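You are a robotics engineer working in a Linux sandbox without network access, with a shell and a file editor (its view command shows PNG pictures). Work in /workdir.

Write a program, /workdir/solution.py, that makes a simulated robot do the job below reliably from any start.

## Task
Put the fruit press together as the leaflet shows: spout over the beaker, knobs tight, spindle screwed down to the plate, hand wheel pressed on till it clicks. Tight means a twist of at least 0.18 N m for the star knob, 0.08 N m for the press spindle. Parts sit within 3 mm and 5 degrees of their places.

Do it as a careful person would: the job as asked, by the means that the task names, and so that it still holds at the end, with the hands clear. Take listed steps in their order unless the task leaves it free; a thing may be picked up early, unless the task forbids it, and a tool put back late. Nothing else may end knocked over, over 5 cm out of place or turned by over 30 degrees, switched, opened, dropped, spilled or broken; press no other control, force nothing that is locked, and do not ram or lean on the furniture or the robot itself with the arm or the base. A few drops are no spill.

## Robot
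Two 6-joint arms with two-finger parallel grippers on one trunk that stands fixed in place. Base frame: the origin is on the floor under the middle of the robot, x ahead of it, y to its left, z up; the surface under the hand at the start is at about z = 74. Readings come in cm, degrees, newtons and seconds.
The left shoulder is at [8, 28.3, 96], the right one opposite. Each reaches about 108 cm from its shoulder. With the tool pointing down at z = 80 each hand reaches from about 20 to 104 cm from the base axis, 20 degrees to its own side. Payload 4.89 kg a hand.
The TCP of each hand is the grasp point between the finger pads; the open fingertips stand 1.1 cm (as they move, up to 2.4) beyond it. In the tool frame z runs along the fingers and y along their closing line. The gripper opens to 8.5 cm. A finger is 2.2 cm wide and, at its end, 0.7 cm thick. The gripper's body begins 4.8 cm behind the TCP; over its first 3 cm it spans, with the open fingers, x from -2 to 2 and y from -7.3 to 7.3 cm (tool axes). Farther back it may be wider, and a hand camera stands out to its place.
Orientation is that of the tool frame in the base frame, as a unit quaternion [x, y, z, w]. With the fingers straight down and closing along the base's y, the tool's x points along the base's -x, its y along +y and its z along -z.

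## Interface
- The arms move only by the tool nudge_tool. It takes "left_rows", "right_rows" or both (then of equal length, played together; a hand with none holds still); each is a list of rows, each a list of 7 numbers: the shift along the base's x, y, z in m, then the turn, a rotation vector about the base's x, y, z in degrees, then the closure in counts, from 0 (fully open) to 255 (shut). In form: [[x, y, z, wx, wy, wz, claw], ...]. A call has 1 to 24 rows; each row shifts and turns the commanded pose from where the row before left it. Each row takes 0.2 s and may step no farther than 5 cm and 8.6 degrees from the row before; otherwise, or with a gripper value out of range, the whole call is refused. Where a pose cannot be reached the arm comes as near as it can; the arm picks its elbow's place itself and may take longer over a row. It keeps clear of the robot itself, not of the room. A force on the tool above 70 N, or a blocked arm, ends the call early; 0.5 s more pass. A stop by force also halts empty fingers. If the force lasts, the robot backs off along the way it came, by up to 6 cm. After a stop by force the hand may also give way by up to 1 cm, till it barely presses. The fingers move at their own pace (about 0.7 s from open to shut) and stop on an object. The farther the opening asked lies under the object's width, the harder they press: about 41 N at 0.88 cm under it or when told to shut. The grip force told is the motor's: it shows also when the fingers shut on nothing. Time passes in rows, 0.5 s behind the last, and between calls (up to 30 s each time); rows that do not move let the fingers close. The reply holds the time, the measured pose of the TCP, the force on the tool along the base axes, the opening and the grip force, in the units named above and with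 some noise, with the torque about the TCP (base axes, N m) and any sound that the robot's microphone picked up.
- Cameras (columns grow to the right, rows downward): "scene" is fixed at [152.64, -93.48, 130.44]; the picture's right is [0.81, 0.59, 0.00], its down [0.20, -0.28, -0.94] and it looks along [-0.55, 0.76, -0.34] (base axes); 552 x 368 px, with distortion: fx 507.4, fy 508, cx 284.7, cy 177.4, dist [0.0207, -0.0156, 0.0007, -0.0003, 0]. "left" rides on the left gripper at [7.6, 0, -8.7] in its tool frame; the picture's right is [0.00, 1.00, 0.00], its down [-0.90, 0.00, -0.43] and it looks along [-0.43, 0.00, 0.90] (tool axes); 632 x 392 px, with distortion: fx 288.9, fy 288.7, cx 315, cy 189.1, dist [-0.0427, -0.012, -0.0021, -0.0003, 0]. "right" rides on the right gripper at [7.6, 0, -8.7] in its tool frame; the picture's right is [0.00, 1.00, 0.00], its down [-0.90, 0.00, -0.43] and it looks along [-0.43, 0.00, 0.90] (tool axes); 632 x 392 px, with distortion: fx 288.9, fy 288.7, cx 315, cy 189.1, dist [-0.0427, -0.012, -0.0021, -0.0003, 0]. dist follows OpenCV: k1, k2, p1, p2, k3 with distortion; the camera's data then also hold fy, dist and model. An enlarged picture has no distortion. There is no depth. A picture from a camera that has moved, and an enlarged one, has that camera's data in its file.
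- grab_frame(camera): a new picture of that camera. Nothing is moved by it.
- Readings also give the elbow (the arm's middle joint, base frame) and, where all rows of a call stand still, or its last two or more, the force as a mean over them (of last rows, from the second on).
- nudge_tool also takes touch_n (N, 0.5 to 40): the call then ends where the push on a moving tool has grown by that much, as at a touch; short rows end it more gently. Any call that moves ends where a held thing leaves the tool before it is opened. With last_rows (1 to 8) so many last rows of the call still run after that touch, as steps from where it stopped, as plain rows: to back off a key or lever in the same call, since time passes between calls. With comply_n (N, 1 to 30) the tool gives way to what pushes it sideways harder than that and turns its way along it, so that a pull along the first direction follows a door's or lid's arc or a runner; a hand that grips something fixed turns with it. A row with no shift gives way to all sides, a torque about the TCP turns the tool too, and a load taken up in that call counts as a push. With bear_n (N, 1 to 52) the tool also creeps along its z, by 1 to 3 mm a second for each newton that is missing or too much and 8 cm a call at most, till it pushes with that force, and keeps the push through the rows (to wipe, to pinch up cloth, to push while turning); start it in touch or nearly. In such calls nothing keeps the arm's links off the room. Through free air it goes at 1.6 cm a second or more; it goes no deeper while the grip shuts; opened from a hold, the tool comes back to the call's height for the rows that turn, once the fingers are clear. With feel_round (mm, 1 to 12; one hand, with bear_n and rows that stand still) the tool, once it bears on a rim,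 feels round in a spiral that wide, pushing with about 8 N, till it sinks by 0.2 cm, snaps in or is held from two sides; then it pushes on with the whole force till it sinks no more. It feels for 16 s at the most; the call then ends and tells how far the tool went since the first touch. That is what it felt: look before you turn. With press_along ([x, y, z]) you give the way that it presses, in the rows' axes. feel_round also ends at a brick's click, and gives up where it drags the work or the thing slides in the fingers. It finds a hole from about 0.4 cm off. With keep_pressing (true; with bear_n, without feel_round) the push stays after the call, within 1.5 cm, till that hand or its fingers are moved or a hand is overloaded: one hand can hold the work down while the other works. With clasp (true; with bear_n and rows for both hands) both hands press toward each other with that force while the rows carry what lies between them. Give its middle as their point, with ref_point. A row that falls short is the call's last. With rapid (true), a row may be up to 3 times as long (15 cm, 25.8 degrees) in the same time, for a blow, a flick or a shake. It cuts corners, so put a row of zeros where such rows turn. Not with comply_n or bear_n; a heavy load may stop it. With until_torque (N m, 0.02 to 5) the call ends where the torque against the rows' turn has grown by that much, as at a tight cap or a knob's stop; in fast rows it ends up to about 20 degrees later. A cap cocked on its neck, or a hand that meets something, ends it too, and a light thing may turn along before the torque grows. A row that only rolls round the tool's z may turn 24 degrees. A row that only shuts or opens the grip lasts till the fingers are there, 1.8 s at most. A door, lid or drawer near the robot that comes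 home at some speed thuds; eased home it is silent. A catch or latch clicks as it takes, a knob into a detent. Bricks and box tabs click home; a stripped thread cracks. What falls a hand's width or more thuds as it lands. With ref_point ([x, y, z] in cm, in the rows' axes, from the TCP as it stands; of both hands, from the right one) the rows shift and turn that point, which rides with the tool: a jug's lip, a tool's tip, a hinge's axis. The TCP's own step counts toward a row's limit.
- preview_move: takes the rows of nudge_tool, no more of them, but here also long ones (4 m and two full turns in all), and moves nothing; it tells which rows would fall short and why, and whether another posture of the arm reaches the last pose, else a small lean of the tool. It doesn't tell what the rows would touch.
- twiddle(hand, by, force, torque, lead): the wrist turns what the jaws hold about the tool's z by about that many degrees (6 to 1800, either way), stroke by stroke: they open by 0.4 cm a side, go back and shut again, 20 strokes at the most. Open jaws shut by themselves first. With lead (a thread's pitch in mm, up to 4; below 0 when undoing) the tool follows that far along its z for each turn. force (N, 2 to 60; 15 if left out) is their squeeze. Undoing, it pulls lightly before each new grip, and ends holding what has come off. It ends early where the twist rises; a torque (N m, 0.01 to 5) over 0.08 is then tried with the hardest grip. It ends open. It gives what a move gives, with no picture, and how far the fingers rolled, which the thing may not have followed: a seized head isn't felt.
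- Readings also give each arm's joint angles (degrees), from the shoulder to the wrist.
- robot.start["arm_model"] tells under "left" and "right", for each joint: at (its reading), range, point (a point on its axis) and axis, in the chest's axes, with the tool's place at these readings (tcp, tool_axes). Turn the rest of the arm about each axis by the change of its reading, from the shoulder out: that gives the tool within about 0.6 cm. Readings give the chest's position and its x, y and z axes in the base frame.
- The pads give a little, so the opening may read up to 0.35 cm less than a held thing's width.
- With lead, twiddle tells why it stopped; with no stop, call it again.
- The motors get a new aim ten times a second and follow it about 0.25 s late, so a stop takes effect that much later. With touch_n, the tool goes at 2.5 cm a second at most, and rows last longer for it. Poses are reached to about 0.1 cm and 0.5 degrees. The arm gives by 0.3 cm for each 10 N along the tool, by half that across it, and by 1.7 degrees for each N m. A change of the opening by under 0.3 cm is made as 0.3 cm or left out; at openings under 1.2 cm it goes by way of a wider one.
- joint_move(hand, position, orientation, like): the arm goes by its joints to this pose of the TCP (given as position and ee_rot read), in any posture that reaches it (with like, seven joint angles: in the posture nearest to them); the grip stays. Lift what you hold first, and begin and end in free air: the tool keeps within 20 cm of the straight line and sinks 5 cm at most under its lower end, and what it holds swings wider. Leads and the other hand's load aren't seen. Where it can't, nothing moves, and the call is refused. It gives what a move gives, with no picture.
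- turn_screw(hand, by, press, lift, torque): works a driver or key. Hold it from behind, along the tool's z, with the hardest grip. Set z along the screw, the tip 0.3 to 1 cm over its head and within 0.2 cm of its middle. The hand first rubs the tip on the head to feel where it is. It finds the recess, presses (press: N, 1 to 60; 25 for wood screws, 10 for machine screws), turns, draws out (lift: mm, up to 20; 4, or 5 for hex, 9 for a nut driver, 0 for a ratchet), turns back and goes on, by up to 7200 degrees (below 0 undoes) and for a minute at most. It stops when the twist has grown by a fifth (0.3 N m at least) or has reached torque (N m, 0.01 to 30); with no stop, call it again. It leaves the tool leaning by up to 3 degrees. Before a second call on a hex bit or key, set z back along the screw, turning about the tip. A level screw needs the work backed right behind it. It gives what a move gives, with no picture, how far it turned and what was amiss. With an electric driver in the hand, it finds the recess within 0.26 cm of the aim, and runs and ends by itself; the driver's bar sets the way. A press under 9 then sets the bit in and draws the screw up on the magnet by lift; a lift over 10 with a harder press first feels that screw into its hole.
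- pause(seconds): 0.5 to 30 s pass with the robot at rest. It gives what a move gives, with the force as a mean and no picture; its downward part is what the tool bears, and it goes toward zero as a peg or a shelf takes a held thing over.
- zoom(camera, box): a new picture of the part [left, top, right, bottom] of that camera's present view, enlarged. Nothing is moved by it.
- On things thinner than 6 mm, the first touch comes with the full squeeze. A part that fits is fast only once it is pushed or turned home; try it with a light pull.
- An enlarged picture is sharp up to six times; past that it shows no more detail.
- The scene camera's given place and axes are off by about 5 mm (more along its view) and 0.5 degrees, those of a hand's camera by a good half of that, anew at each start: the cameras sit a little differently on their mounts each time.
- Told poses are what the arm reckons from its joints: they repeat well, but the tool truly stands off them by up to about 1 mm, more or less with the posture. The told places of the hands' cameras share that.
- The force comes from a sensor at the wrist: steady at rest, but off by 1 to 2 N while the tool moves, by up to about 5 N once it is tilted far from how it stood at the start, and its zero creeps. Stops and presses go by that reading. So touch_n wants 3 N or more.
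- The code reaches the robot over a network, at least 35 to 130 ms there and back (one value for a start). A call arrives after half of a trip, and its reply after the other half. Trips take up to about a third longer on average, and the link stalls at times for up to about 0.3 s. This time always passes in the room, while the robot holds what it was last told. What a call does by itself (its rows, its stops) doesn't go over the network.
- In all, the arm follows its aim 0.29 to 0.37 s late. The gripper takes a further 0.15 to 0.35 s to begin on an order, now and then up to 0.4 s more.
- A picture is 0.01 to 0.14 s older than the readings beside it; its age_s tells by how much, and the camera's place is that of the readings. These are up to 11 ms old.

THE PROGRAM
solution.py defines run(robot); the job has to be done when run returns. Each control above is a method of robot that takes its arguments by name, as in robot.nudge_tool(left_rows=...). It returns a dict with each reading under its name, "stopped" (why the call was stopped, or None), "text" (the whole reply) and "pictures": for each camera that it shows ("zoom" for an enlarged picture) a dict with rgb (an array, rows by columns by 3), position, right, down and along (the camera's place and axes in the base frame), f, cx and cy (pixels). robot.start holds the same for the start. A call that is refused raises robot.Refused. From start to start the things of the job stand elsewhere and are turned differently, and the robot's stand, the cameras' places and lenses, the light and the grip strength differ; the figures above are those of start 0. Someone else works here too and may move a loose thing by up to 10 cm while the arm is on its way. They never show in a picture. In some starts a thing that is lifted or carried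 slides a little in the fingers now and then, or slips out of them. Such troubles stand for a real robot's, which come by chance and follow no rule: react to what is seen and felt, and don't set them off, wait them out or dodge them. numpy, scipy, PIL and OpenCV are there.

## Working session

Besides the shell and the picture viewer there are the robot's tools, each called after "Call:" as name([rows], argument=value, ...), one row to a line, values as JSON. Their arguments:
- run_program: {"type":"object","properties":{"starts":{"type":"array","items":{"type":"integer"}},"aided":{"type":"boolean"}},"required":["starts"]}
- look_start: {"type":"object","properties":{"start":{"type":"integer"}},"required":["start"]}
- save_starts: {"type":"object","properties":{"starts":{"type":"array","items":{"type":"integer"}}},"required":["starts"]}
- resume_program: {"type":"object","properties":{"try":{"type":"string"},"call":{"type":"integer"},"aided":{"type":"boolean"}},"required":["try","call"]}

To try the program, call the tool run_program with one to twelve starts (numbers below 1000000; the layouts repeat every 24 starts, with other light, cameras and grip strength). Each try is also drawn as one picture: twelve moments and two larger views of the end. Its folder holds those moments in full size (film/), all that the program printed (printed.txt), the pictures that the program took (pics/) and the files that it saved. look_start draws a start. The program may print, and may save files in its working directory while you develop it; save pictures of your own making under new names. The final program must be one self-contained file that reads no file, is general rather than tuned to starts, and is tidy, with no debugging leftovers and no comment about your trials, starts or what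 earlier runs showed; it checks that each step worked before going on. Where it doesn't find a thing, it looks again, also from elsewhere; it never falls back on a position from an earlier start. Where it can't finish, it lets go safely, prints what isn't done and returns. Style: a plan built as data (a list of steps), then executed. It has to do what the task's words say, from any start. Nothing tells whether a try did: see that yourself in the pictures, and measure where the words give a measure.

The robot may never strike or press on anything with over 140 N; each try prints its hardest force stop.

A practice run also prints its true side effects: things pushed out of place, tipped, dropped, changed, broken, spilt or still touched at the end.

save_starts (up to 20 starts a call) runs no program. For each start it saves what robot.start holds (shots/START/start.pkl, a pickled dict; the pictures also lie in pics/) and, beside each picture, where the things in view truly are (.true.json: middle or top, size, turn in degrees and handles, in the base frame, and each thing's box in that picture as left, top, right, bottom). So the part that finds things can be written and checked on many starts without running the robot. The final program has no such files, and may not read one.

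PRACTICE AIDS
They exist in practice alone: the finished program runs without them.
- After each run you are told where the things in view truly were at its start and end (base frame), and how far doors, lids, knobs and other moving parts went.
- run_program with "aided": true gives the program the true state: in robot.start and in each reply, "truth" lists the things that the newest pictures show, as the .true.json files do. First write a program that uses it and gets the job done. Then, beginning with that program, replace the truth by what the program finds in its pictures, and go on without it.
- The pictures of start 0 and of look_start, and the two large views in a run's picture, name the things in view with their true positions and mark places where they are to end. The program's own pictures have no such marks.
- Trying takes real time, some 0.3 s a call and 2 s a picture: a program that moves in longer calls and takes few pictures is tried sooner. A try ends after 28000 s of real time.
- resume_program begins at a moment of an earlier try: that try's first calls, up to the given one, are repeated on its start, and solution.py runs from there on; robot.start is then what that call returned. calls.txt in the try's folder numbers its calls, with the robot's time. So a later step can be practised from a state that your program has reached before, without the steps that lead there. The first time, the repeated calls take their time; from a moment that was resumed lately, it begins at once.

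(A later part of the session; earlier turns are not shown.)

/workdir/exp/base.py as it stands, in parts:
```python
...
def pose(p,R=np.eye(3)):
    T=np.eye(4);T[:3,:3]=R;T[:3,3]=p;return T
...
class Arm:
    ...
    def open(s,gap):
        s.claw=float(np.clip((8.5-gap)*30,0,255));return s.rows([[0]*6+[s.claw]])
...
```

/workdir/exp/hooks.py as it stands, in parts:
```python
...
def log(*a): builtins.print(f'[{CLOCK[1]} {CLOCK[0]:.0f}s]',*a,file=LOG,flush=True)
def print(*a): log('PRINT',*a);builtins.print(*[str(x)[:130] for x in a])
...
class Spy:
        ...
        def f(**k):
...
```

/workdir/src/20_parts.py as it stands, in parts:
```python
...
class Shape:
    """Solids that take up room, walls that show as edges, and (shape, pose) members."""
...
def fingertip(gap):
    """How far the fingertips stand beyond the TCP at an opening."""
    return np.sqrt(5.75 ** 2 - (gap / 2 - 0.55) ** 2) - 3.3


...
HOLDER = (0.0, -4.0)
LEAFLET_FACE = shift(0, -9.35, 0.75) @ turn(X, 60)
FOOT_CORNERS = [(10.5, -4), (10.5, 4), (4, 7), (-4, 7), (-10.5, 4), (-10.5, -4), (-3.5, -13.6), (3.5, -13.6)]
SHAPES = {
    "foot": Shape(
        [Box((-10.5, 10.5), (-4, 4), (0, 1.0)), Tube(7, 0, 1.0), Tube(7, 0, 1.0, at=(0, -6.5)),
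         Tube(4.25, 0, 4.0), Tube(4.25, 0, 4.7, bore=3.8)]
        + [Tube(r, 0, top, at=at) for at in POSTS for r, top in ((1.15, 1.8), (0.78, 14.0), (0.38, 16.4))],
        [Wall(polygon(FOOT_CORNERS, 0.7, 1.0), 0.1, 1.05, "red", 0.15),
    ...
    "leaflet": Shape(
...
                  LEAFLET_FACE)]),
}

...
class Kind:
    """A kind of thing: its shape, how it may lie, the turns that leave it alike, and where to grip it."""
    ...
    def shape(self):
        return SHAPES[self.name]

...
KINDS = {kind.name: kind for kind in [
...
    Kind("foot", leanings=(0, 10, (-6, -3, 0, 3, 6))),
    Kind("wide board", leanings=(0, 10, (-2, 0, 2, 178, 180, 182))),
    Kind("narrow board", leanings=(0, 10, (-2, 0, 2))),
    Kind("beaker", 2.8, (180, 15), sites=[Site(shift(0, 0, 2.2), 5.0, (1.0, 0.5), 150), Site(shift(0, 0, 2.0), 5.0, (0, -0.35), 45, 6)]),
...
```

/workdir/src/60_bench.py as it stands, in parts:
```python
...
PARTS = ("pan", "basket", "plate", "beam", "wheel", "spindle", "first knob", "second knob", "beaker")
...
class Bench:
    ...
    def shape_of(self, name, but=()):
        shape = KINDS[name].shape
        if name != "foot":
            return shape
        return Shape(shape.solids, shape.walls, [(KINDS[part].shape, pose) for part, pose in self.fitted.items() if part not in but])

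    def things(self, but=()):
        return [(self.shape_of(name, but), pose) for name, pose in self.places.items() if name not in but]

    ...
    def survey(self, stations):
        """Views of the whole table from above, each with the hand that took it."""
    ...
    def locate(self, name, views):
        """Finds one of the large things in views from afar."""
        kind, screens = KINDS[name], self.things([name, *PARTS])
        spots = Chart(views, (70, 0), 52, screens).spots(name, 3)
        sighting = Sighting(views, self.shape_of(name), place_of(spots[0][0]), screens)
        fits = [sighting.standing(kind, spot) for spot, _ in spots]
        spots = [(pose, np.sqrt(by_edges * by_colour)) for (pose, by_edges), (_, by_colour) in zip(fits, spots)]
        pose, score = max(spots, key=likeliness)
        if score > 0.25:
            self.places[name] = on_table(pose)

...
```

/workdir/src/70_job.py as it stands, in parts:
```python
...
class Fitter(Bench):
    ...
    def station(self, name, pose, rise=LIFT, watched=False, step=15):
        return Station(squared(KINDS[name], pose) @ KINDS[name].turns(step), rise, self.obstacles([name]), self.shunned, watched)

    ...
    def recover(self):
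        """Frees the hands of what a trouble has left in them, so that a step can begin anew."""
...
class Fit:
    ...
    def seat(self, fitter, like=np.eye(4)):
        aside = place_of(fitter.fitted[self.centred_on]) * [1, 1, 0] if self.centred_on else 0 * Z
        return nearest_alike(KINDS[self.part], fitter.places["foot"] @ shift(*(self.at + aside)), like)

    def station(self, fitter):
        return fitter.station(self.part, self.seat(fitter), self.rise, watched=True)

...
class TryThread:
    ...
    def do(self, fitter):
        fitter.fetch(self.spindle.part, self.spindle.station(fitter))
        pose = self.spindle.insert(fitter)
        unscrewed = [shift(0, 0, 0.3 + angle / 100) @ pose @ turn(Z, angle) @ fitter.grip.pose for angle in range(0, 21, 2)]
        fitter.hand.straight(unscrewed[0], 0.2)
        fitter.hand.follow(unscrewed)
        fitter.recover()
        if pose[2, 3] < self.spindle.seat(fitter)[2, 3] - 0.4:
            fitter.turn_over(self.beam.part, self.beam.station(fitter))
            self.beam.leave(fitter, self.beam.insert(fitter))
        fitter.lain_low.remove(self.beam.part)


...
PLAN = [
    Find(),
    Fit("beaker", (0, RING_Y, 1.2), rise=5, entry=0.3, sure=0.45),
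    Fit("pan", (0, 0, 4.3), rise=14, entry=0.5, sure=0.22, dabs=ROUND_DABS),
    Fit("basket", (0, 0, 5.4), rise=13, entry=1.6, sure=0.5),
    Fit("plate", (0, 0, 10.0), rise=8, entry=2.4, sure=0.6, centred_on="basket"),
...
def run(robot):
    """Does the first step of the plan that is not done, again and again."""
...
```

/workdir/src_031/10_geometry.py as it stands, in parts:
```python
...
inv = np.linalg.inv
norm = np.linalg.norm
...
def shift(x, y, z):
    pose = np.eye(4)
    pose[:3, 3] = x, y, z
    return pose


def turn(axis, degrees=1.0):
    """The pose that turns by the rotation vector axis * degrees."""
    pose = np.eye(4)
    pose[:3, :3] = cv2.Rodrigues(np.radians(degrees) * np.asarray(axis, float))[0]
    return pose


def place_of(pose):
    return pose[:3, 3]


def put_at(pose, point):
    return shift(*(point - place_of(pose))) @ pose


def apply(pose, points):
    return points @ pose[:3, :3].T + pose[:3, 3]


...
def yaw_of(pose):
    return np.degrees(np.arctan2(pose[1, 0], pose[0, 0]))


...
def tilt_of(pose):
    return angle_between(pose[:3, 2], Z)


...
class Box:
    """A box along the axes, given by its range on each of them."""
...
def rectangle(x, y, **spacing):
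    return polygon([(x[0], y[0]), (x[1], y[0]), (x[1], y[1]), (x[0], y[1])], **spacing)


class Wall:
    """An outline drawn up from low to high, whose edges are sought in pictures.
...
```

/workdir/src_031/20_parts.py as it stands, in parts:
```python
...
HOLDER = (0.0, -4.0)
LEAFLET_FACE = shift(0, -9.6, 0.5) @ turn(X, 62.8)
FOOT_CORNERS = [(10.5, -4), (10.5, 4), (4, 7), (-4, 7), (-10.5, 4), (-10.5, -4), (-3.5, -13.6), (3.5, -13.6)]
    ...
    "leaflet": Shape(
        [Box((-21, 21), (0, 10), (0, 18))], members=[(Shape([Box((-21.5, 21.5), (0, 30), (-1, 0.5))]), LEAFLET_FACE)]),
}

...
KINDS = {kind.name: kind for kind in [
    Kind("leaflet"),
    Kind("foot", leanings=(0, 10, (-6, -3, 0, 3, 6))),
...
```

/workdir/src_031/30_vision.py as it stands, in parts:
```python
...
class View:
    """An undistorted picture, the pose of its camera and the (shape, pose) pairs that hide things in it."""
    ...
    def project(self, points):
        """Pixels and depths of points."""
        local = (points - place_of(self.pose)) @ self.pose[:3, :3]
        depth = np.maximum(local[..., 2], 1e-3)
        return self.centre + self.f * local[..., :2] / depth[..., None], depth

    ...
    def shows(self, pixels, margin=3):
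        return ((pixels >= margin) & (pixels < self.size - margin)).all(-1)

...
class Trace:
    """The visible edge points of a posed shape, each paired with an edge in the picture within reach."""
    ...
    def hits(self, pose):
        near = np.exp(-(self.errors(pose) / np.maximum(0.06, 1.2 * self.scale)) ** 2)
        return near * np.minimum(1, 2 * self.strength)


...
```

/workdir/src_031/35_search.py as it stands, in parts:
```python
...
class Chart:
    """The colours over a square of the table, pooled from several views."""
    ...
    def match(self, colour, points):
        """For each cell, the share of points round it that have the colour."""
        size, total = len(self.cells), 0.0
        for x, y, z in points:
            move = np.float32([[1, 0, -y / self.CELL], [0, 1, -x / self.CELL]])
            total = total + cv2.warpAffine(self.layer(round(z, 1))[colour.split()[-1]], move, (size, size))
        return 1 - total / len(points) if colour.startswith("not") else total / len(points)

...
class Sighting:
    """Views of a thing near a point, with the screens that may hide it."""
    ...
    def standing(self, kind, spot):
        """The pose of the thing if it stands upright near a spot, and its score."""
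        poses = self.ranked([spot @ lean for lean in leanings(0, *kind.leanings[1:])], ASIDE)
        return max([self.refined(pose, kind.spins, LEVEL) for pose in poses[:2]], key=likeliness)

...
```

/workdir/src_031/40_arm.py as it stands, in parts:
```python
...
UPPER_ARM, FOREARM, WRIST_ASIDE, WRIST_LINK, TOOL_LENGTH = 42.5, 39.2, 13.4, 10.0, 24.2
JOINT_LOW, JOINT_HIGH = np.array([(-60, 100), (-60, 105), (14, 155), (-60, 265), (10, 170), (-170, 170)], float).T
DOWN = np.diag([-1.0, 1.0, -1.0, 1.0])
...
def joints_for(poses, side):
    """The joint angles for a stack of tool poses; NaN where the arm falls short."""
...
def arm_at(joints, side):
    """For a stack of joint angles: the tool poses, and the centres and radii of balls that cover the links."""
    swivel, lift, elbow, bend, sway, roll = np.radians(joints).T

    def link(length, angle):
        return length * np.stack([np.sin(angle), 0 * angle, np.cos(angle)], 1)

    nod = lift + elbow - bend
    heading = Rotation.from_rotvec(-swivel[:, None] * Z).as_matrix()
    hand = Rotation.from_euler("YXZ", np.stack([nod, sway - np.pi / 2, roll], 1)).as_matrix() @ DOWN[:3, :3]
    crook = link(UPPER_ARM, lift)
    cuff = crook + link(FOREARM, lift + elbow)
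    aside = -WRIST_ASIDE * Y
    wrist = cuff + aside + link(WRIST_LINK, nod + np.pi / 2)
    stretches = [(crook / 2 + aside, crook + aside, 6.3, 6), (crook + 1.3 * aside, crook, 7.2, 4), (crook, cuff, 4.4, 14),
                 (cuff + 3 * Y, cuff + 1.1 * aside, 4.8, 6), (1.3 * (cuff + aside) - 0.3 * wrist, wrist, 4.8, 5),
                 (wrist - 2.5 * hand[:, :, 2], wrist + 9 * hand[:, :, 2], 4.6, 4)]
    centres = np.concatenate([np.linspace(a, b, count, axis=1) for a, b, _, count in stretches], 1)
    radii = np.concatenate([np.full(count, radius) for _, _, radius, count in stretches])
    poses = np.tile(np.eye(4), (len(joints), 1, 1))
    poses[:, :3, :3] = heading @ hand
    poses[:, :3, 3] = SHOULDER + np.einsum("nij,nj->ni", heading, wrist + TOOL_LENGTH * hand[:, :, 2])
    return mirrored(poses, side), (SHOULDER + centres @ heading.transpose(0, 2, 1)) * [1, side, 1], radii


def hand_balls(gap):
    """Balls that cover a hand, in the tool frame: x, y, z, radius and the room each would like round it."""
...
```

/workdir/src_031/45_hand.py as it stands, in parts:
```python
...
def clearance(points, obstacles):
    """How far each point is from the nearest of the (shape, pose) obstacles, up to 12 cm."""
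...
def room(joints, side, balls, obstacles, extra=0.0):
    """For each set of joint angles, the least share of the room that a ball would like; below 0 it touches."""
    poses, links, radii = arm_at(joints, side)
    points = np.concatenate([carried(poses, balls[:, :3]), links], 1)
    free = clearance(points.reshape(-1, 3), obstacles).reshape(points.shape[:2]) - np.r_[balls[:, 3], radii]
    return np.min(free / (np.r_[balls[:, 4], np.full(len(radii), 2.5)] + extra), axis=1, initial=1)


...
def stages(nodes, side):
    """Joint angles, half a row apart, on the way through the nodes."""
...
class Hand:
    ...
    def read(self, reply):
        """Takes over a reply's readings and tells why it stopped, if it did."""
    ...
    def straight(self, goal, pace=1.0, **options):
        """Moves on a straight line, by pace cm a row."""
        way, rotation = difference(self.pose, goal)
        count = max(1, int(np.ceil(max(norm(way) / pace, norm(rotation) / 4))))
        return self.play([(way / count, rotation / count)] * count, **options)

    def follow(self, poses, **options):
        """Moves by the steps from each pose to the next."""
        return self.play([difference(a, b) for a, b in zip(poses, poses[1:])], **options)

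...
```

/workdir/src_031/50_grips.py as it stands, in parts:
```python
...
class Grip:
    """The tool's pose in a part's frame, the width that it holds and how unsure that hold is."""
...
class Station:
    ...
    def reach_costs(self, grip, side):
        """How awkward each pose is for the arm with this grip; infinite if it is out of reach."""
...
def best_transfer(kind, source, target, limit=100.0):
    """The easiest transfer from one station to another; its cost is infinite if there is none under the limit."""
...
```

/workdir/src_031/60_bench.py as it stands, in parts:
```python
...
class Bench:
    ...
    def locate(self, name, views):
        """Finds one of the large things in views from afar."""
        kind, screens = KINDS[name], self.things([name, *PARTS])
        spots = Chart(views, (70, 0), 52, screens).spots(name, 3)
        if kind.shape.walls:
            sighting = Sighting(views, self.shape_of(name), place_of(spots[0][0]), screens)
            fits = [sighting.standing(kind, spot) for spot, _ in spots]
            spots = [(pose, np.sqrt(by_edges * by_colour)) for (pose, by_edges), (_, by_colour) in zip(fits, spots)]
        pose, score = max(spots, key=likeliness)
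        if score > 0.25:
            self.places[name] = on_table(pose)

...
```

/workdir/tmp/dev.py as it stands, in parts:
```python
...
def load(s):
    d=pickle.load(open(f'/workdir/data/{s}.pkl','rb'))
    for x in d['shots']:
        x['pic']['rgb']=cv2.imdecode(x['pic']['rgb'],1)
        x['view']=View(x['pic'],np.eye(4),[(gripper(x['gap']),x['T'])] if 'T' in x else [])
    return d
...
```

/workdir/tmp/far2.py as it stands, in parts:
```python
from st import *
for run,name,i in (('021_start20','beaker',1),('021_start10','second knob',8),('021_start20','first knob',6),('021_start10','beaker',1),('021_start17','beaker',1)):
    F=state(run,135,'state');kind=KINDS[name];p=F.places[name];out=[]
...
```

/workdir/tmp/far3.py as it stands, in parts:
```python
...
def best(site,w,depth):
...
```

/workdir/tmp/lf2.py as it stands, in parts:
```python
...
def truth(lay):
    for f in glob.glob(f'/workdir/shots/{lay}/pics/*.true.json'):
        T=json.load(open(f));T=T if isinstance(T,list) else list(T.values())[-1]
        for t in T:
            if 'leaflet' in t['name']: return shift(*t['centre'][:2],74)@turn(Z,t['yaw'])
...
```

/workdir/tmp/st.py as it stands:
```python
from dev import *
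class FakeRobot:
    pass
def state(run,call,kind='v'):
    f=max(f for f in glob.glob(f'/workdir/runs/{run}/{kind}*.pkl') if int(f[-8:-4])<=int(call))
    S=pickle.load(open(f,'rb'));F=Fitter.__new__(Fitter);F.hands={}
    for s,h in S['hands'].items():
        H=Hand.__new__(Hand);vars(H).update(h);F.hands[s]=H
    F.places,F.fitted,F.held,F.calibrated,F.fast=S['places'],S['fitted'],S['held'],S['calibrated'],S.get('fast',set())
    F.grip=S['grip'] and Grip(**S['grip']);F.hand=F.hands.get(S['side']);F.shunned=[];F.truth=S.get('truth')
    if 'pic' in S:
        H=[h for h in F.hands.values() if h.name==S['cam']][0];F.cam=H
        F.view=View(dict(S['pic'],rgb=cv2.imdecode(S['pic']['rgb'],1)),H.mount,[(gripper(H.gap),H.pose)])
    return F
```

```bash
cd /workdir && python - <<'E'
def sub(p,a,b):
    s=open(p).read();assert s.count(a)==1,a
    open(p,'w').write(s.replace(a,b))
sub('src/20_parts.py','shift(0, -9.6, 0.5) @ turn(X, 62.8)','shift(0, -9.35, 0.75) @ turn(X, 60)')
sub('src/20_parts.py','''        [Box((-21, 21), (0, 10), (0, 18))], members=[(Shape([Box((-21.5, 21.5), (0, 30), (-1, 0.5))]), LEAFLET_FACE)]),
''','''        [Box((-21, 21), (1, 10), (0, 18))],
        members=[(Shape([Box((-21, 21), (0, 29.7), (-0.4, 0))], [Wall(rectangle((-21, 21), (0, 29.7), step=1.0), -0.3, 0, use="top")]),
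                  LEAFLET_FACE)]),
''')
sub('src/20_parts.py','Kind("leaflet"),','Kind("leaflet", leanings=(0, 10, (-3, -1.5, 0, 1.5, 3))),')
sub('src/60_bench.py','''        if kind.shape.walls:
            sighting = Sighting(views, self.shape_of(name), place_of(spots[0][0]), screens)
            fits = [sighting.standing(kind, spot) for spot, _ in spots]
            spots = [(pose, np.sqrt(by_edges * by_colour)) for (pose, by_edges), (_, by_colour) in zip(fits, spots)]
''','''        sighting = Sighting(views, self.shape_of(name), place_of(spots[0][0]), screens)
        fits = [sighting.standing(kind, spot) for spot, _ in spots]
        spots = [(pose, np.sqrt(by_edges * by_colour)) for (pose, by_edges), (_, by_colour) in zip(fits, spots)]
''')
E
cd tmp; cat > lf4.py <<'E'
from lf2 import *
def one(run):
    F,V=survey(run);T=truth(int(run.split('start')[1])%24)
    if T is None: T=F.places['leaflet']
    out=run;P=dict(F.places)
    for cal in 1,0:
        F.places=dict(P) if cal else {}
        F.places.pop('leaflet',0)
        if not cal:
            for v in V: v.pose=v.told
        t=time.time();sp=Chart(V,(70,0),52,F.things(['leaflet',*PARTS])).spots('leaflet',3)
        F.locate('leaflet',V)
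        if 'leaflet' not in F.places: out+=' LOST';continue
        p=F.places['leaflet'];e=inv(T)@p;s=np.concatenate([Trace(v,SHAPES['leaflet'],p,.08).hits(p) for v in V]).mean()
        out+=f" | {place_of(e)[:2].round(2)} {yaw_of(e):.1f} e{s:.2f} c{sp[0][1]:.2f} {sp[1][1]:.2f} {sp[2][1]:.2f}"
    return out
if __name__=='__main__':
    runs=[f.split('/')[-1] for f in sorted(glob.glob('/workdir/runs/03[24]_*')+glob.glob('/workdir/runs/02[35]_*'))]
    for r in Pool(4).map(one,runs): print(r)
E
python lf4.py
```

```text
023_start0 | [-0.07  0.16] 0.5 e0.57 c0.62 0.33 0.31 | [-0.1  -0.05] -0.3 e0.53 c0.60 0.34 0.33
023_start10 | [ 0.05 -0.02] -0.6 e0.60 c0.66 0.32 0.32 | [-0.01 -0.  ] -0.7 e0.62 c0.66 0.37 0.36
023_start11 | [-0.13 -0.24] -0.4 e0.65 c0.56 0.36 0.32 | [-0.26 -0.47] 0.8 e0.63 c0.55 0.35 0.35
023_start17 | [0.17 0.07] -0.7 e0.59 c0.70 0.28 0.28 | [0.55 0.04] -0.5 e0.65 c0.71 0.38 0.37
023_start2 | [-0.25 -0.4 ] 0.2 e0.53 c0.64 0.35 0.31 | [0.39 0.48] -0.3 e0.47 c0.52 0.38 0.36
023_start20 | [ 0.06 -0.11] -0.5 e0.58 c0.67 0.33 0.31 | [-0.13 -0.21] -1.0 e0.57 c0.59 0.36 0.35
023_start21 | [0.11 0.05] -0.2 e0.56 c0.59 0.29 0.28 | [0.24 0.17] -0.8 e0.62 c0.62 0.36 0.36
023_start4 | [ 0.23 -0.18] -0.7 e0.56 c0.64 0.33 0.31 | [-0.04  0.39] -0.8 e0.53 c0.51 0.40 0.34
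025_start10 | [ 0.02 -0.01] -0.6 e0.60 c0.66 0.32 0.31 | [-0.02  0.02] -0.6 e0.60 c0.68 0.36 0.35
025_start13 | [0.04 0.3 ] 0.7 e0.60 c0.70 0.36 0.33 | [ 0.18 -0.41] -0.0 e0.53 c0.62 0.39 0.38
025_start14 | [0.04 0.21] -0.1 e0.59 c0.62 0.32 0.30 | [0.13 0.16] -0.3 e0.60 c0.57 0.35 0.33
025_start16 | [-0.18  0.19] -0.3 e0.57 c0.63 0.33 0.29 | [-0.22 -0.28] -1.5 e0.57 c0.63 0.46 0.39
025_start18 | [0.14 0.18] -0.0 e0.58 c0.53 0.37 0.33 | [-0.44  0.21] 1.2 e0.57 c0.54 0.41 0.38
025_start19 | [ 0.61 -0.75] 0.0 e0.65 c0.55 0.31 0.30 | [ 0.8  -1.24] 0.1 e0.52 c0.48 0.37 0.35
025_start23 | [ 0.04 -0.08] 0.7 e0.52 c0.70 0.41 0.37 | [ 0.   -0.76] 1.0 e0.51 c0.63 0.36 0.36
025_start8 | [0.16 0.05] 0.6 e0.57 c0.62 0.35 0.33 | [0.28 0.12] 0.3 e0.68 c0.60 0.38 0.36
032_start24 | [-0.29  0.27] 0.7 e0.56 c0.63 0.33 0.30 | [-0.15  0.46] -0.2 e0.56 c0.62 0.37 0.34
032_start25 | [-0.    0.31] 0.3 e0.64 c0.65 0.36 0.35 | [-0.8  0. ] -0.6 e0.54 c0.62 0.40 0.35
032_start26 | [0.08 0.21] -0.1 e0.59 c0.65 0.41 0.37 | [-0.03 -0.1 ] -0.3 e0.62 c0.61 0.37 0.36
032_start27 | [0.16 0.23] 0.2 e0.53 c0.69 0.33 0.31 | [-0.1   0.27] 1.3 e0.52 c0.69 0.40 0.38
032_start28 | [0.16 0.25] -0.6 e0.62 c0.65 0.33 0.32 | [-0.33 -0.18] -0.6 e0.61 c0.61 0.39 0.36
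032_start29 | [-0.05 -0.02] -0.2 e0.66 c0.64 0.35 0.34 | [0.78 0.07] 0.0 e0.56 c0.62 0.37 0.36
032_start38 | [ 0.18 -0.19] -0.0 e0.63 c0.62 0.33 0.31 | [0.06 0.19] 0.5 e0.58 c0.60 0.35 0.35
032_start44 | [ 0.18 -0.15] -0.5 e0.54 c0.65 0.33 0.30 | [ 0.22 -0.13] -0.9 e0.61 c0.65 0.37 0.37
034_start30 | [0.15 0.18] 0.0 e0.55 c0.70 0.31 0.29 | [-0.34 -0.12] 0.6 e0.51 c0.62 0.35 0.34
034_start31 | [ 0.04 -0.04] 0.5 e0.61 c0.65 0.37 0.36 | [ 0.15 -0.8 ] 0.4 e0.63 c0.64 0.36 0.36
034_start32 | [-0.15  0.32] 0.8 e0.62 c0.67 0.34 0.34 | [ 0.35 -0.16] -0.9 e0.54 c0.51 0.39 0.36
034_start33 | [ 0.66 -0.87] -1.5 e0.76 c0.62 0.36 0.35 | [ 0.81 -0.81] -1.6 e0.63 c0.55 0.37 0.37
034_start34 | [0.07 0.08] -0.3 e0.64 c0.67 0.32 0.32 | [ 0.12 -0.17] 0.5 e0.54 c0.58 0.38 0.37
034_start35 | [ 0.06 -0.19] -0.2 e0.68 c0.60 0.37 0.31 | [-0.43 -0.26] 0.3 e0.60 c0.61 0.39 0.37
034_start36 | [0.04 0.3 ] 0.4 e0.65 c0.66 0.35 0.32 | [0.31 0.21] -0.2 e0.60 c0.64 0.42 0.38
034_start38 | [ 0.2 -0.2] -0.1 e0.62 c0.64 0.31 0.30 | [0.07 0.21] 0.5 e0.60 c0.60 0.36 0.34
```

```bash
cd /workdir/tmp; cat > lf5.py <<'E'
from lf2 import *
import re
GR={'upper':range(0,6),'elbow':range(6,10),'fore':range(10,24),'cuff':range(24,30),'w':range(30,39)}
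def gaps(j,side,T):
    _,c,r=arm_at(np.array(j,float)[None],side);d=clearance(c[0],[(Shape(members=SHAPES['leaflet'].members),T)])-r;i=d.argmin()
    return round(float(d[i]),2),int(i),[k for k in GR if i in GR[k]][0],apply(inv(T@LEAFLET_FACE),c[0,i]).round(1).tolist(),d[[5,6,7]].round(2).tolist()
T10=truth(10)@turn(Z,-.45);T20=truth(20)@turn(Z,-.45);T14=truth(14)
print('C',gaps([-9.6,57.6,70.9,174.4,59.1,153.3],1,T10))
def at(run,call,p,rz=0):
    H=state(run,call).hands[1];return joints_for(put_at(turn(Z,rz)@H.pose,np.array(p))[None],1)[0]
j=at('021_start20',122,[106.02,29.3,77.58]);print('C',j,gaps(j,1,T20))
j=at('034_start38',341,[70.13,4.52,94.86],20);print('C',j,gaps(j,1,T14))
j=at('034_start38',341,[70.43,4.79,94.33]);print('n',j,gaps(j,1,T14))
R=[]
for f in sorted(glob.glob('/workdir/runs/02[1-6]*/log.txt')+glob.glob('/workdir/runs/03[24]*/log.txt')):
    run=f.split('/')[-2];lay=int(run.split('start')[1])%24;T={10:T10,20:T20}.get(lay,truth(lay))
    if T is None: continue
    prev='';best=[]
    for l in open(f):
        m=re.match(r"\[(\d+) \d+s\]   \. ([lr]) \d+ \{'touch_n': 4\} \[(.*?)\]",l)
        if m and os.path.exists(f'/workdir/runs/{run}/v{int(m[1])-1:04d}.pkl'):
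            s=1 if m[2]=='l' else -1;H=pickle.load(open(f'/workdir/runs/{run}/v{int(m[1])-1:04d}.pkl','rb'))['hands'][s]
            j=joints_for(put_at(H['pose'],np.array(m[3].split(),float))[None],s)[0]
            if np.isfinite(j).all(): best.append((*gaps(j,s,T),run,m[1],'leant' in l))
    R+=sorted(best)[:2]
for r in sorted(R)[:12]: print(r)
E
python lf5.py
```

```text
C (4.8, 6, 'elbow', [27.9, 51.2, -0.7], [5.7, 4.8, 4.8])
C [ -4.254  75.691  42.671 161.086  73.964 -16.138] (0.34, 6, 'elbow', [25.4, 34.4, 3.9], [4.1, 0.34, 4.69])
C [ 10.868  43.679 110.112 226.751  62.122  -7.858] (-1.21, 30, 'w', [15.6, 14.0, 3.6], [5.7, 4.8, 4.8])
n [  3.88   45.458 105.382 215.252  36.85  -20.669] (2.89, 30, 'w', [20.8, 11.9, 7.7], [5.7, 4.8, 4.8])
(-0.51, 6, 'elbow', [21.3, 32.0, -6.7], [1.91, -0.51, 2.18], '025_start10', '425', False)
(-0.43, 6, 'elbow', [24.5, 31.5, -5.9], [3.52, -0.43, 4.17], '023_start10', '408', False)
(0.4, 6, 'elbow', [25.4, 34.5, 3.9], [4.15, 0.4, 4.74], '021_start20', '123', True)
(0.65, 6, 'elbow', [13.2, 37.0, 3.0], [1.72, 0.65, 0.92], '021_start17', '157', False)
(1.47, 6, 'elbow', [8.0, 38.1, 2.0], [2.49, 1.47, 1.65], '023_start17', '124', False)
(1.52, 6, 'elbow', [28.7, 33.6, 1.4], [5.7, 1.52, 4.8], '032_start27', '126', False)
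(1.62, 6, 'elbow', [26.7, 34.7, 4.4], [5.5, 1.62, 4.8], '032_start44', '126', False)
(1.68, 6, 'elbow', [28.8, 33.7, 1.5], [5.7, 1.68, 4.8], '024_start3', '126', False)
(2.14, 6, 'elbow', [24.8, 36.8, 4.7], [5.27, 2.14, 4.8], '025_start16', '124', False)
(2.26, 30, 'w', [11.5, 27.5, 7.1], [5.7, 4.8, 4.8], '021_start17', '339', False)
(2.35, 30, 'w', [11.5, 28.1, 7.2], [5.7, 4.8, 4.8], '023_start17', '225', False)
(2.41, 30, 'w', [27.4, 28.4, 3.2], [5.7, 4.8, 4.8], '025_start14', '260', False)
```

```bash
cd /workdir && python - <<'E'
def sub(p,a,b):
    s=open(p).read();assert s.count(a)==1,a
    open(p,'w').write(s.replace(a,b))
sub('src/40_arm.py','(crook + 1.3 * aside, crook, 7.2, 4)','(crook + 1.25 * aside, crook, 6.5, 5)')
sub('src/40_arm.py','''    centres = np.concatenate([np.linspace(a, b''','''    elbow_rim = [crook + 1.55 * aside + link(4.3, lift + angle) for angle in np.arange(16) * np.pi / 8]
    stretches += [(centre, centre, 2.3, 1) for centre in elbow_rim]
    centres = np.concatenate([np.linspace(a, b''')
sub('src/70_job.py','''        unscrewed = [shift(0, 0, 0.3 + angle / 100) @ pose @ turn(Z, angle) @ fitter.grip.pose for angle in range(0, 21, 2)]
        fitter.hand.straight(unscrewed[0], 0.2)
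        fitter.hand.follow(unscrewed)
        fitter.recover()
        if pose[2, 3] < self.spindle.seat(fitter)[2, 3] - 0.4:
''','''        bites = pose[2, 3] > self.spindle.seat(fitter)[2, 3] - 0.4
        if bites:
            unscrewed = [shift(0, 0, 0.3 + angle / 100) @ pose @ turn(Z, angle) @ fitter.grip.pose for angle in range(13)]
            fitter.hand.straight(unscrewed[0], 0.2)
            fitter.hand.follow(unscrewed)
        fitter.recover()
        if not bites:
''')
E
cd tmp; python lf5.py | cut -c1-150 | head -10; cat > far8.py <<'E'
from lf2 import *
def show(b): return 'none' if not b.grip else f'cost {b.cost:.1f} side {b.side} pitch {180-tilt_of(b.grip.pose):.0f} gc {b.grip.cost:.1f}'
def plan(run,call,name,dy=0,point=None):
    F=state(run,call,'state');F.lain_low=set();F.places['leaflet']=truth(int(run.split('start')[1])%24)@turn(Z,-.45)@shift(0,dy,0)
    if point: F.places[name]=shift(*point)
    S=F.station(name,F.places[name],step=5);T=[s for s in PLAN if str(s)=='fit the '+name][0].station(F)
    t=time.time();print(run,name,dy,point,show(best_transfer(KINDS[name],S,T)),'%.1fs'%(time.time()-t))
for dy in (-.3,0,.3,.6): plan('034_start34',420,'second knob',dy)
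for dy in (-.4,0,.4): plan('032_start44',130,'beaker',dy);plan('032_start27',130,'beaker',dy)
for p in ((108.8,20.5,74),(105,20,74),(112,25,74),(112,35,74),(115,30,74)): plan('032_start44',130,'beaker',0,p)
E
python far8.py
```

```text
C (5.5, 6, 'elbow', [28.6, 51.3, -0.8], [5.7, 5.5, 5.5])
034_start34 second knob -0.3 None cost 32.6 side 1 pitch 38 gc 3.0 0.1s
034_start34 second knob 0 None cost 46.7 side 1 pitch 38 gc 3.0 0.1s
034_start34 second knob 0.3 None cost 93.6 side 1 pitch 38 gc 3.0 0.1s
034_start34 second knob 0.6 None none 0.1s
032_start44 beaker -0.4 None cost 22.5 side 1 pitch 45 gc 7.8 0.4s
032_start27 beaker -0.4 None cost 10.9 side 1 pitch 38 gc 0.0 0.2s
032_start44 beaker 0 None cost 21.9 side 1 pitch 45 gc 7.8 0.4s
032_start27 beaker 0 None cost 10.9 side 1 pitch 38 gc 0.0 0.2s
032_start44 beaker 0.4 None cost 21.9 side 1 pitch 45 gc 7.8 0.4s
032_start27 beaker 0.4 None cost 10.9 side 1 pitch 38 gc 0.0 0.2s
032_start44 beaker 0 (108.8, 20.5, 74) none 0.1s
032_start44 beaker 0 (105, 20, 74) cost 19.0 side 1 pitch 38 gc 7.8 0.2s
032_start44 beaker 0 (112, 25, 74) none 0.1s
032_start44 beaker 0 (112, 35, 74) cost 36.5 side 1 pitch 45 gc 0.0 0.1s
032_start44 beaker 0 (115, 30, 74) none 0.0sTraceback (most recent call last):
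  File "/workdir/tmp/lf5.py", line 11, in <module>
    j=at('021_start20',122,[106.02,29.3,77.58]);print('C',j,gaps(j,1,T20))
                                                            ~~~~^^^^^^^^^
  File "/workdir/tmp/lf5.py", line 6, in gaps
    return round(float(d[i]),2),int(i),[k for k in GR if i in GR[k]][0],apply(inv(T@LEAFLET_FACE),c[0,i]).round(1).tolist(),d[[5,6,7]].round(2).tolist()
                                       ~~~~~~~~~~~~~~~~~~~~~~~~~~~~~^^^
IndexError: list index out of range
```

```bash
cd /workdir/tmp; sed -i "s/'w':range(30,39)/'w':range(30,40),'rim':range(40,99)/" lf5.py; python lf5.py | cut -c1-130 | head -9; cat > far9.py <<'E'
from lf2 import *
F=state('034_start34',420,'state');F.lain_low=set();name='second knob';F.places['leaflet']=T=truth(10)@turn(Z,-.45)
kind=KINDS[name];S=F.station(name,F.places[name],step=2)
names=['table']+[n for n in F.places if n!=name];print(names)
for low in (14,8):
  JOINT_LOW[2]=low;JOINT_LOW[5]=-173;JOINT_HIGH[5]=173
  for pitch in (34,36,38,41,45,52):
        R=[]
        for site in kind.sites[:1]:
          for depth,s1 in itertools.product(site.depths,(1,-1)):
            g=Grip(site.pose@turn(Y,s1*pitch)@DOWN@shift(0,0,depth-fingertip(site.width)),site.width)
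            ok=np.isfinite(S.reach_costs(g,1))
            if ok.any():
                sh=np.array([[room(joints_for(st[ok],1),1,hand_balls(gap),[o]) for st,gap in S.stages(g)] for o in S.obstacles])
                i=sh.min((0,1)).argmax();j=joints_for((S.poses@g.pose)[ok][i:i+1],1);_,c,r=arm_at(j,1);d=clearance(c[0],[(SHAPES['leaflet'],T)])-r
                R.append((sh[...,i].min(),depth,s1,sh[...,i].min(1).round(2).tolist(),j.round().tolist(),int(d.argmin()),apply(inv(T),c[0,d.argmin()]).round(1).tolist()))
        if R: print(low,pitch,'%.2f'%max(R)[0],*max(R)[1:])
E
python far9.py
```

```text
C (5.5, 6, 'elbow', [28.6, 51.3, -0.8], [5.7, 5.5, 5.5])
C [ -4.254  75.691  42.671 161.086  73.964 -16.138] (-0.19, 45, 'rim', [22.0, 31.0, 1.3], [4.1, 1.44, 4.59])
C [ 10.868  43.679 110.112 226.751  62.122  -7.858] (-1.21, 31, 'w', [15.6, 14.0, 3.6], [5.7, 5.5, 5.5])
n [  3.88   45.458 105.382 215.252  36.85  -20.669] (2.89, 31, 'w', [20.8, 11.9, 7.7], [5.7, 5.5, 5.5])
(-0.8, 40, 'rim', [21.8, 29.4, -1.7], [3.52, 0.71, 4.03], '023_start10', '408', False)
(-0.12, 45, 'rim', [22.1, 31.0, 1.3], [4.15, 1.5, 4.64], '021_start20', '123', True)
(-0.07, 40, 'rim', [18.3, 30.0, -2.6], [1.91, 0.31, 2.23], '025_start10', '425', False)
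(1.14, 45, 'rim', [23.3, 31.2, 2.0], [5.5, 2.76, 5.5], '032_start44', '126', False)
(1.28, 45, 'rim', [9.8, 33.1, 1.1], [1.72, 1.37, 1.56], '021_start17', '157', False)
['table', 'leaflet', 'foot', 'wide board', 'narrow board', 'wheel', 'spindle']
14 38 0.09 0.3 -1 [1.0, 0.09, 1.0, 1.0, 1.0, 1.0, 0.39] [[2.0, 86.0, 17.0, 141.0, 88.0, -3.0]] 40 [17.7, 8.1, 25.1]
14 41 0.12 0.9 -1 [0.13, 0.14, 1.0, 0.31, 1.0, 1.0, 0.12] [[2.0, 87.0, 19.0, 146.0, 88.0, -3.0]] 55 [17.7, 8.5, 26.4]
14 45 0.39 0.3 1 [1.0, 0.39, 1.0, 1.0, 1.0, 1.0, 1.0] [[4.0, 86.0, 22.0, 152.0, 98.0, -172.0]] 43 [15.6, 11.3, 21.0]
14 52 0.22 0.3 1 [1.0, 0.22, 1.0, 0.74, 1.0, 0.97, 0.23] [[5.0, 87.0, 25.0, 163.0, 101.0, -172.0]] 43 [15.0, 11.6, 20.4]
8 36 -0.13 0.3 -1 [1.0, -0.13, 1.0, 1.0, 1.0, 1.0, 1.0] [[1.0, 87.0, 13.0, 136.0, 84.0, -9.0]] 43 [18.3, 10.2, 20.0]
8 38 0.09 0.3 -1 [1.0, 0.09, 1.0, 1.0, 1.0, 1.0, 0.39] [[2.0, 86.0, 17.0, 141.0, 88.0, -3.0]] 40 [17.7, 8.1, 25.1]
8 41 0.12 0.9 -1 [0.13, 0.14, 1.0, 0.31, 1.0, 1.0, 0.12] [[2.0, 87.0, 19.0, 146.0, 88.0, -3.0]] 55 [17.7, 8.5, 26.4]
8 45 0.39 0.3 1 [1.0, 0.39, 1.0, 1.0, 1.0, 1.0, 1.0] [[4.0, 86.0, 22.0, 152.0, 98.0, -172.0]] 43 [15.6, 11.3, 21.0]
8 52 0.22 0.3 1 [1.0, 0.22, 1.0, 0.74, 1.0, 0.97, 0.23] [[5.0, 87.0, 25.0, 163.0, 101.0, -172.0]] 43 [15.0, 11.6, 20.4]
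```

```bash
cd /workdir/tmp; cat > lf6.py <<'E'
from lf2 import *
C=[]
for run in ['034_start34','034_start35','034_start33','032_start24','034_start38','032_start29']:
    lay=int(run.split('start')[1])%24;T=truth(lay)
    if T is None: continue
    for f in sorted(glob.glob(f'/workdir/runs/{run}/v*.pkl'))[:24]:
        v=state(run,f[-8:-4]).view;e=apply(inv(T@LEAFLET_FACE),place_of(v.pose))
        px,d=v.project(apply(T,np.array([[0,7,8.]])))
        if d[0]>0 and v.shows(px)[0]: C.append((e[2]/norm(e),run,v,T))
for lay in range(24):
    T=truth(lay)
    if T is None: continue
    s=pickle.load(open(f'/workdir/shots/{lay}/start.pkl','rb'))
    for c in 'left','right':
        v=View(s['pictures'][c]);e=apply(inv(T@LEAFLET_FACE),place_of(v.pose));px,d=v.project(apply(T,np.array([[0,7,8.]])))
        if d[0]>0 and v.shows(px)[0]: C.append((e[2]/norm(e),str(lay),v,T))
C.sort(key=lambda c:c[0]);print([(round(c[0],2),c[1]) for c in C[:4]])
cv2.imwrite('m.png',np.hstack([cv2.resize(np.clip(c[2].rgb,0,255).astype(np.uint8)[...,::-1],(474,294)) for c in C[:3]]))
E
python lf6.py
```

```text
[(np.float64(0.06), '18'), (np.float64(0.06), '15'), (np.float64(0.08), '10'), (np.float64(0.1), '6')]
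```

View /workdir/tmp/m.png

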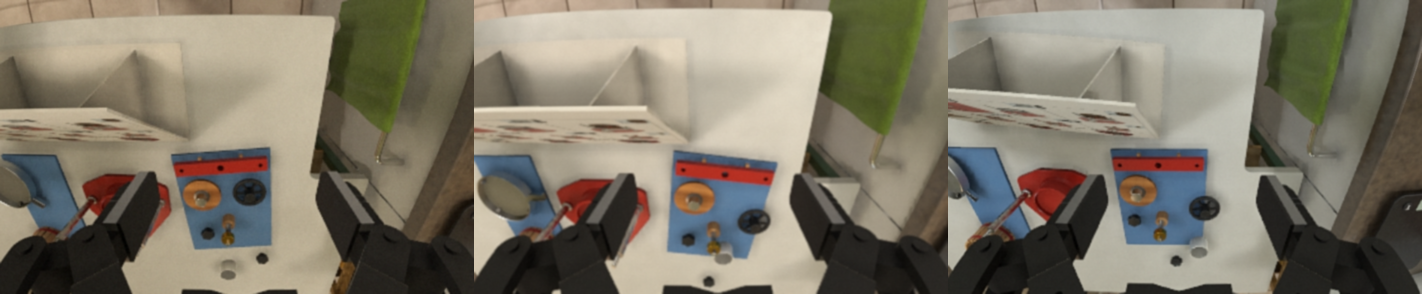

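```bash
cd /workdir && python - <<'E'
def sub(p,a,b):
    s=open(p).read();assert s.count(a)==1,a
    open(p,'w').write(s.replace(a,b))
sub('src/20_parts.py','[Box((-21, 21), (1, 10), (0, 18))],','[Box((-21, 21), (-9, 10), (0, 0.5)), Box((-13.5, 13.5), (1, 9), (0, 18))],')
sub('src/40_arm.py','(centre, centre, 2.3, 1)','(centre, centre, 2.15, 1)')
sub('src/40_arm.py','crook, 6.5, 5)','crook, 6.4, 5)')
sub('src/40_arm.py','(10, 170), (-170, 170)]','(10, 170), (-173, 173)]')
E
cd tmp; python far8.py; cd ..; sh mk.sh
```

```text
034_start34 second knob -0.3 None cost 21.6 side 1 pitch 45 gc 3.0 0.2s
034_start34 second knob 0 None cost 22.8 side 1 pitch 45 gc 3.0 0.2s
034_start34 second knob 0.3 None cost 24.4 side 1 pitch 45 gc 3.0 0.2s
034_start34 second knob 0.6 None cost 27.0 side 1 pitch 45 gc 3.0 0.1s
032_start44 beaker -0.4 None cost 21.7 side 1 pitch 38 gc 7.8 0.4s
032_start27 beaker -0.4 None cost 10.6 side 1 pitch 38 gc 0.0 0.2s
032_start44 beaker 0 None cost 21.9 side 1 pitch 45 gc 7.8 0.4s
032_start27 beaker 0 None cost 10.6 side 1 pitch 38 gc 0.0 0.2s
032_start44 beaker 0.4 None cost 21.4 side 1 pitch 45 gc 2.5 0.4s
032_start27 beaker 0.4 None cost 10.7 side 1 pitch 38 gc 0.0 0.2s
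032_start44 beaker 0 (108.8, 20.5, 74) none 0.1s
032_start44 beaker 0 (105, 20, 74) cost 18.6 side 1 pitch 38 gc 7.8 0.3s
032_start44 beaker 0 (112, 25, 74) none 0.1s
032_start44 beaker 0 (112, 35, 74) cost 33.6 side 1 pitch 45 gc 0.0 0.1s
032_start44 beaker 0 (115, 30, 74) none 0.0s
```

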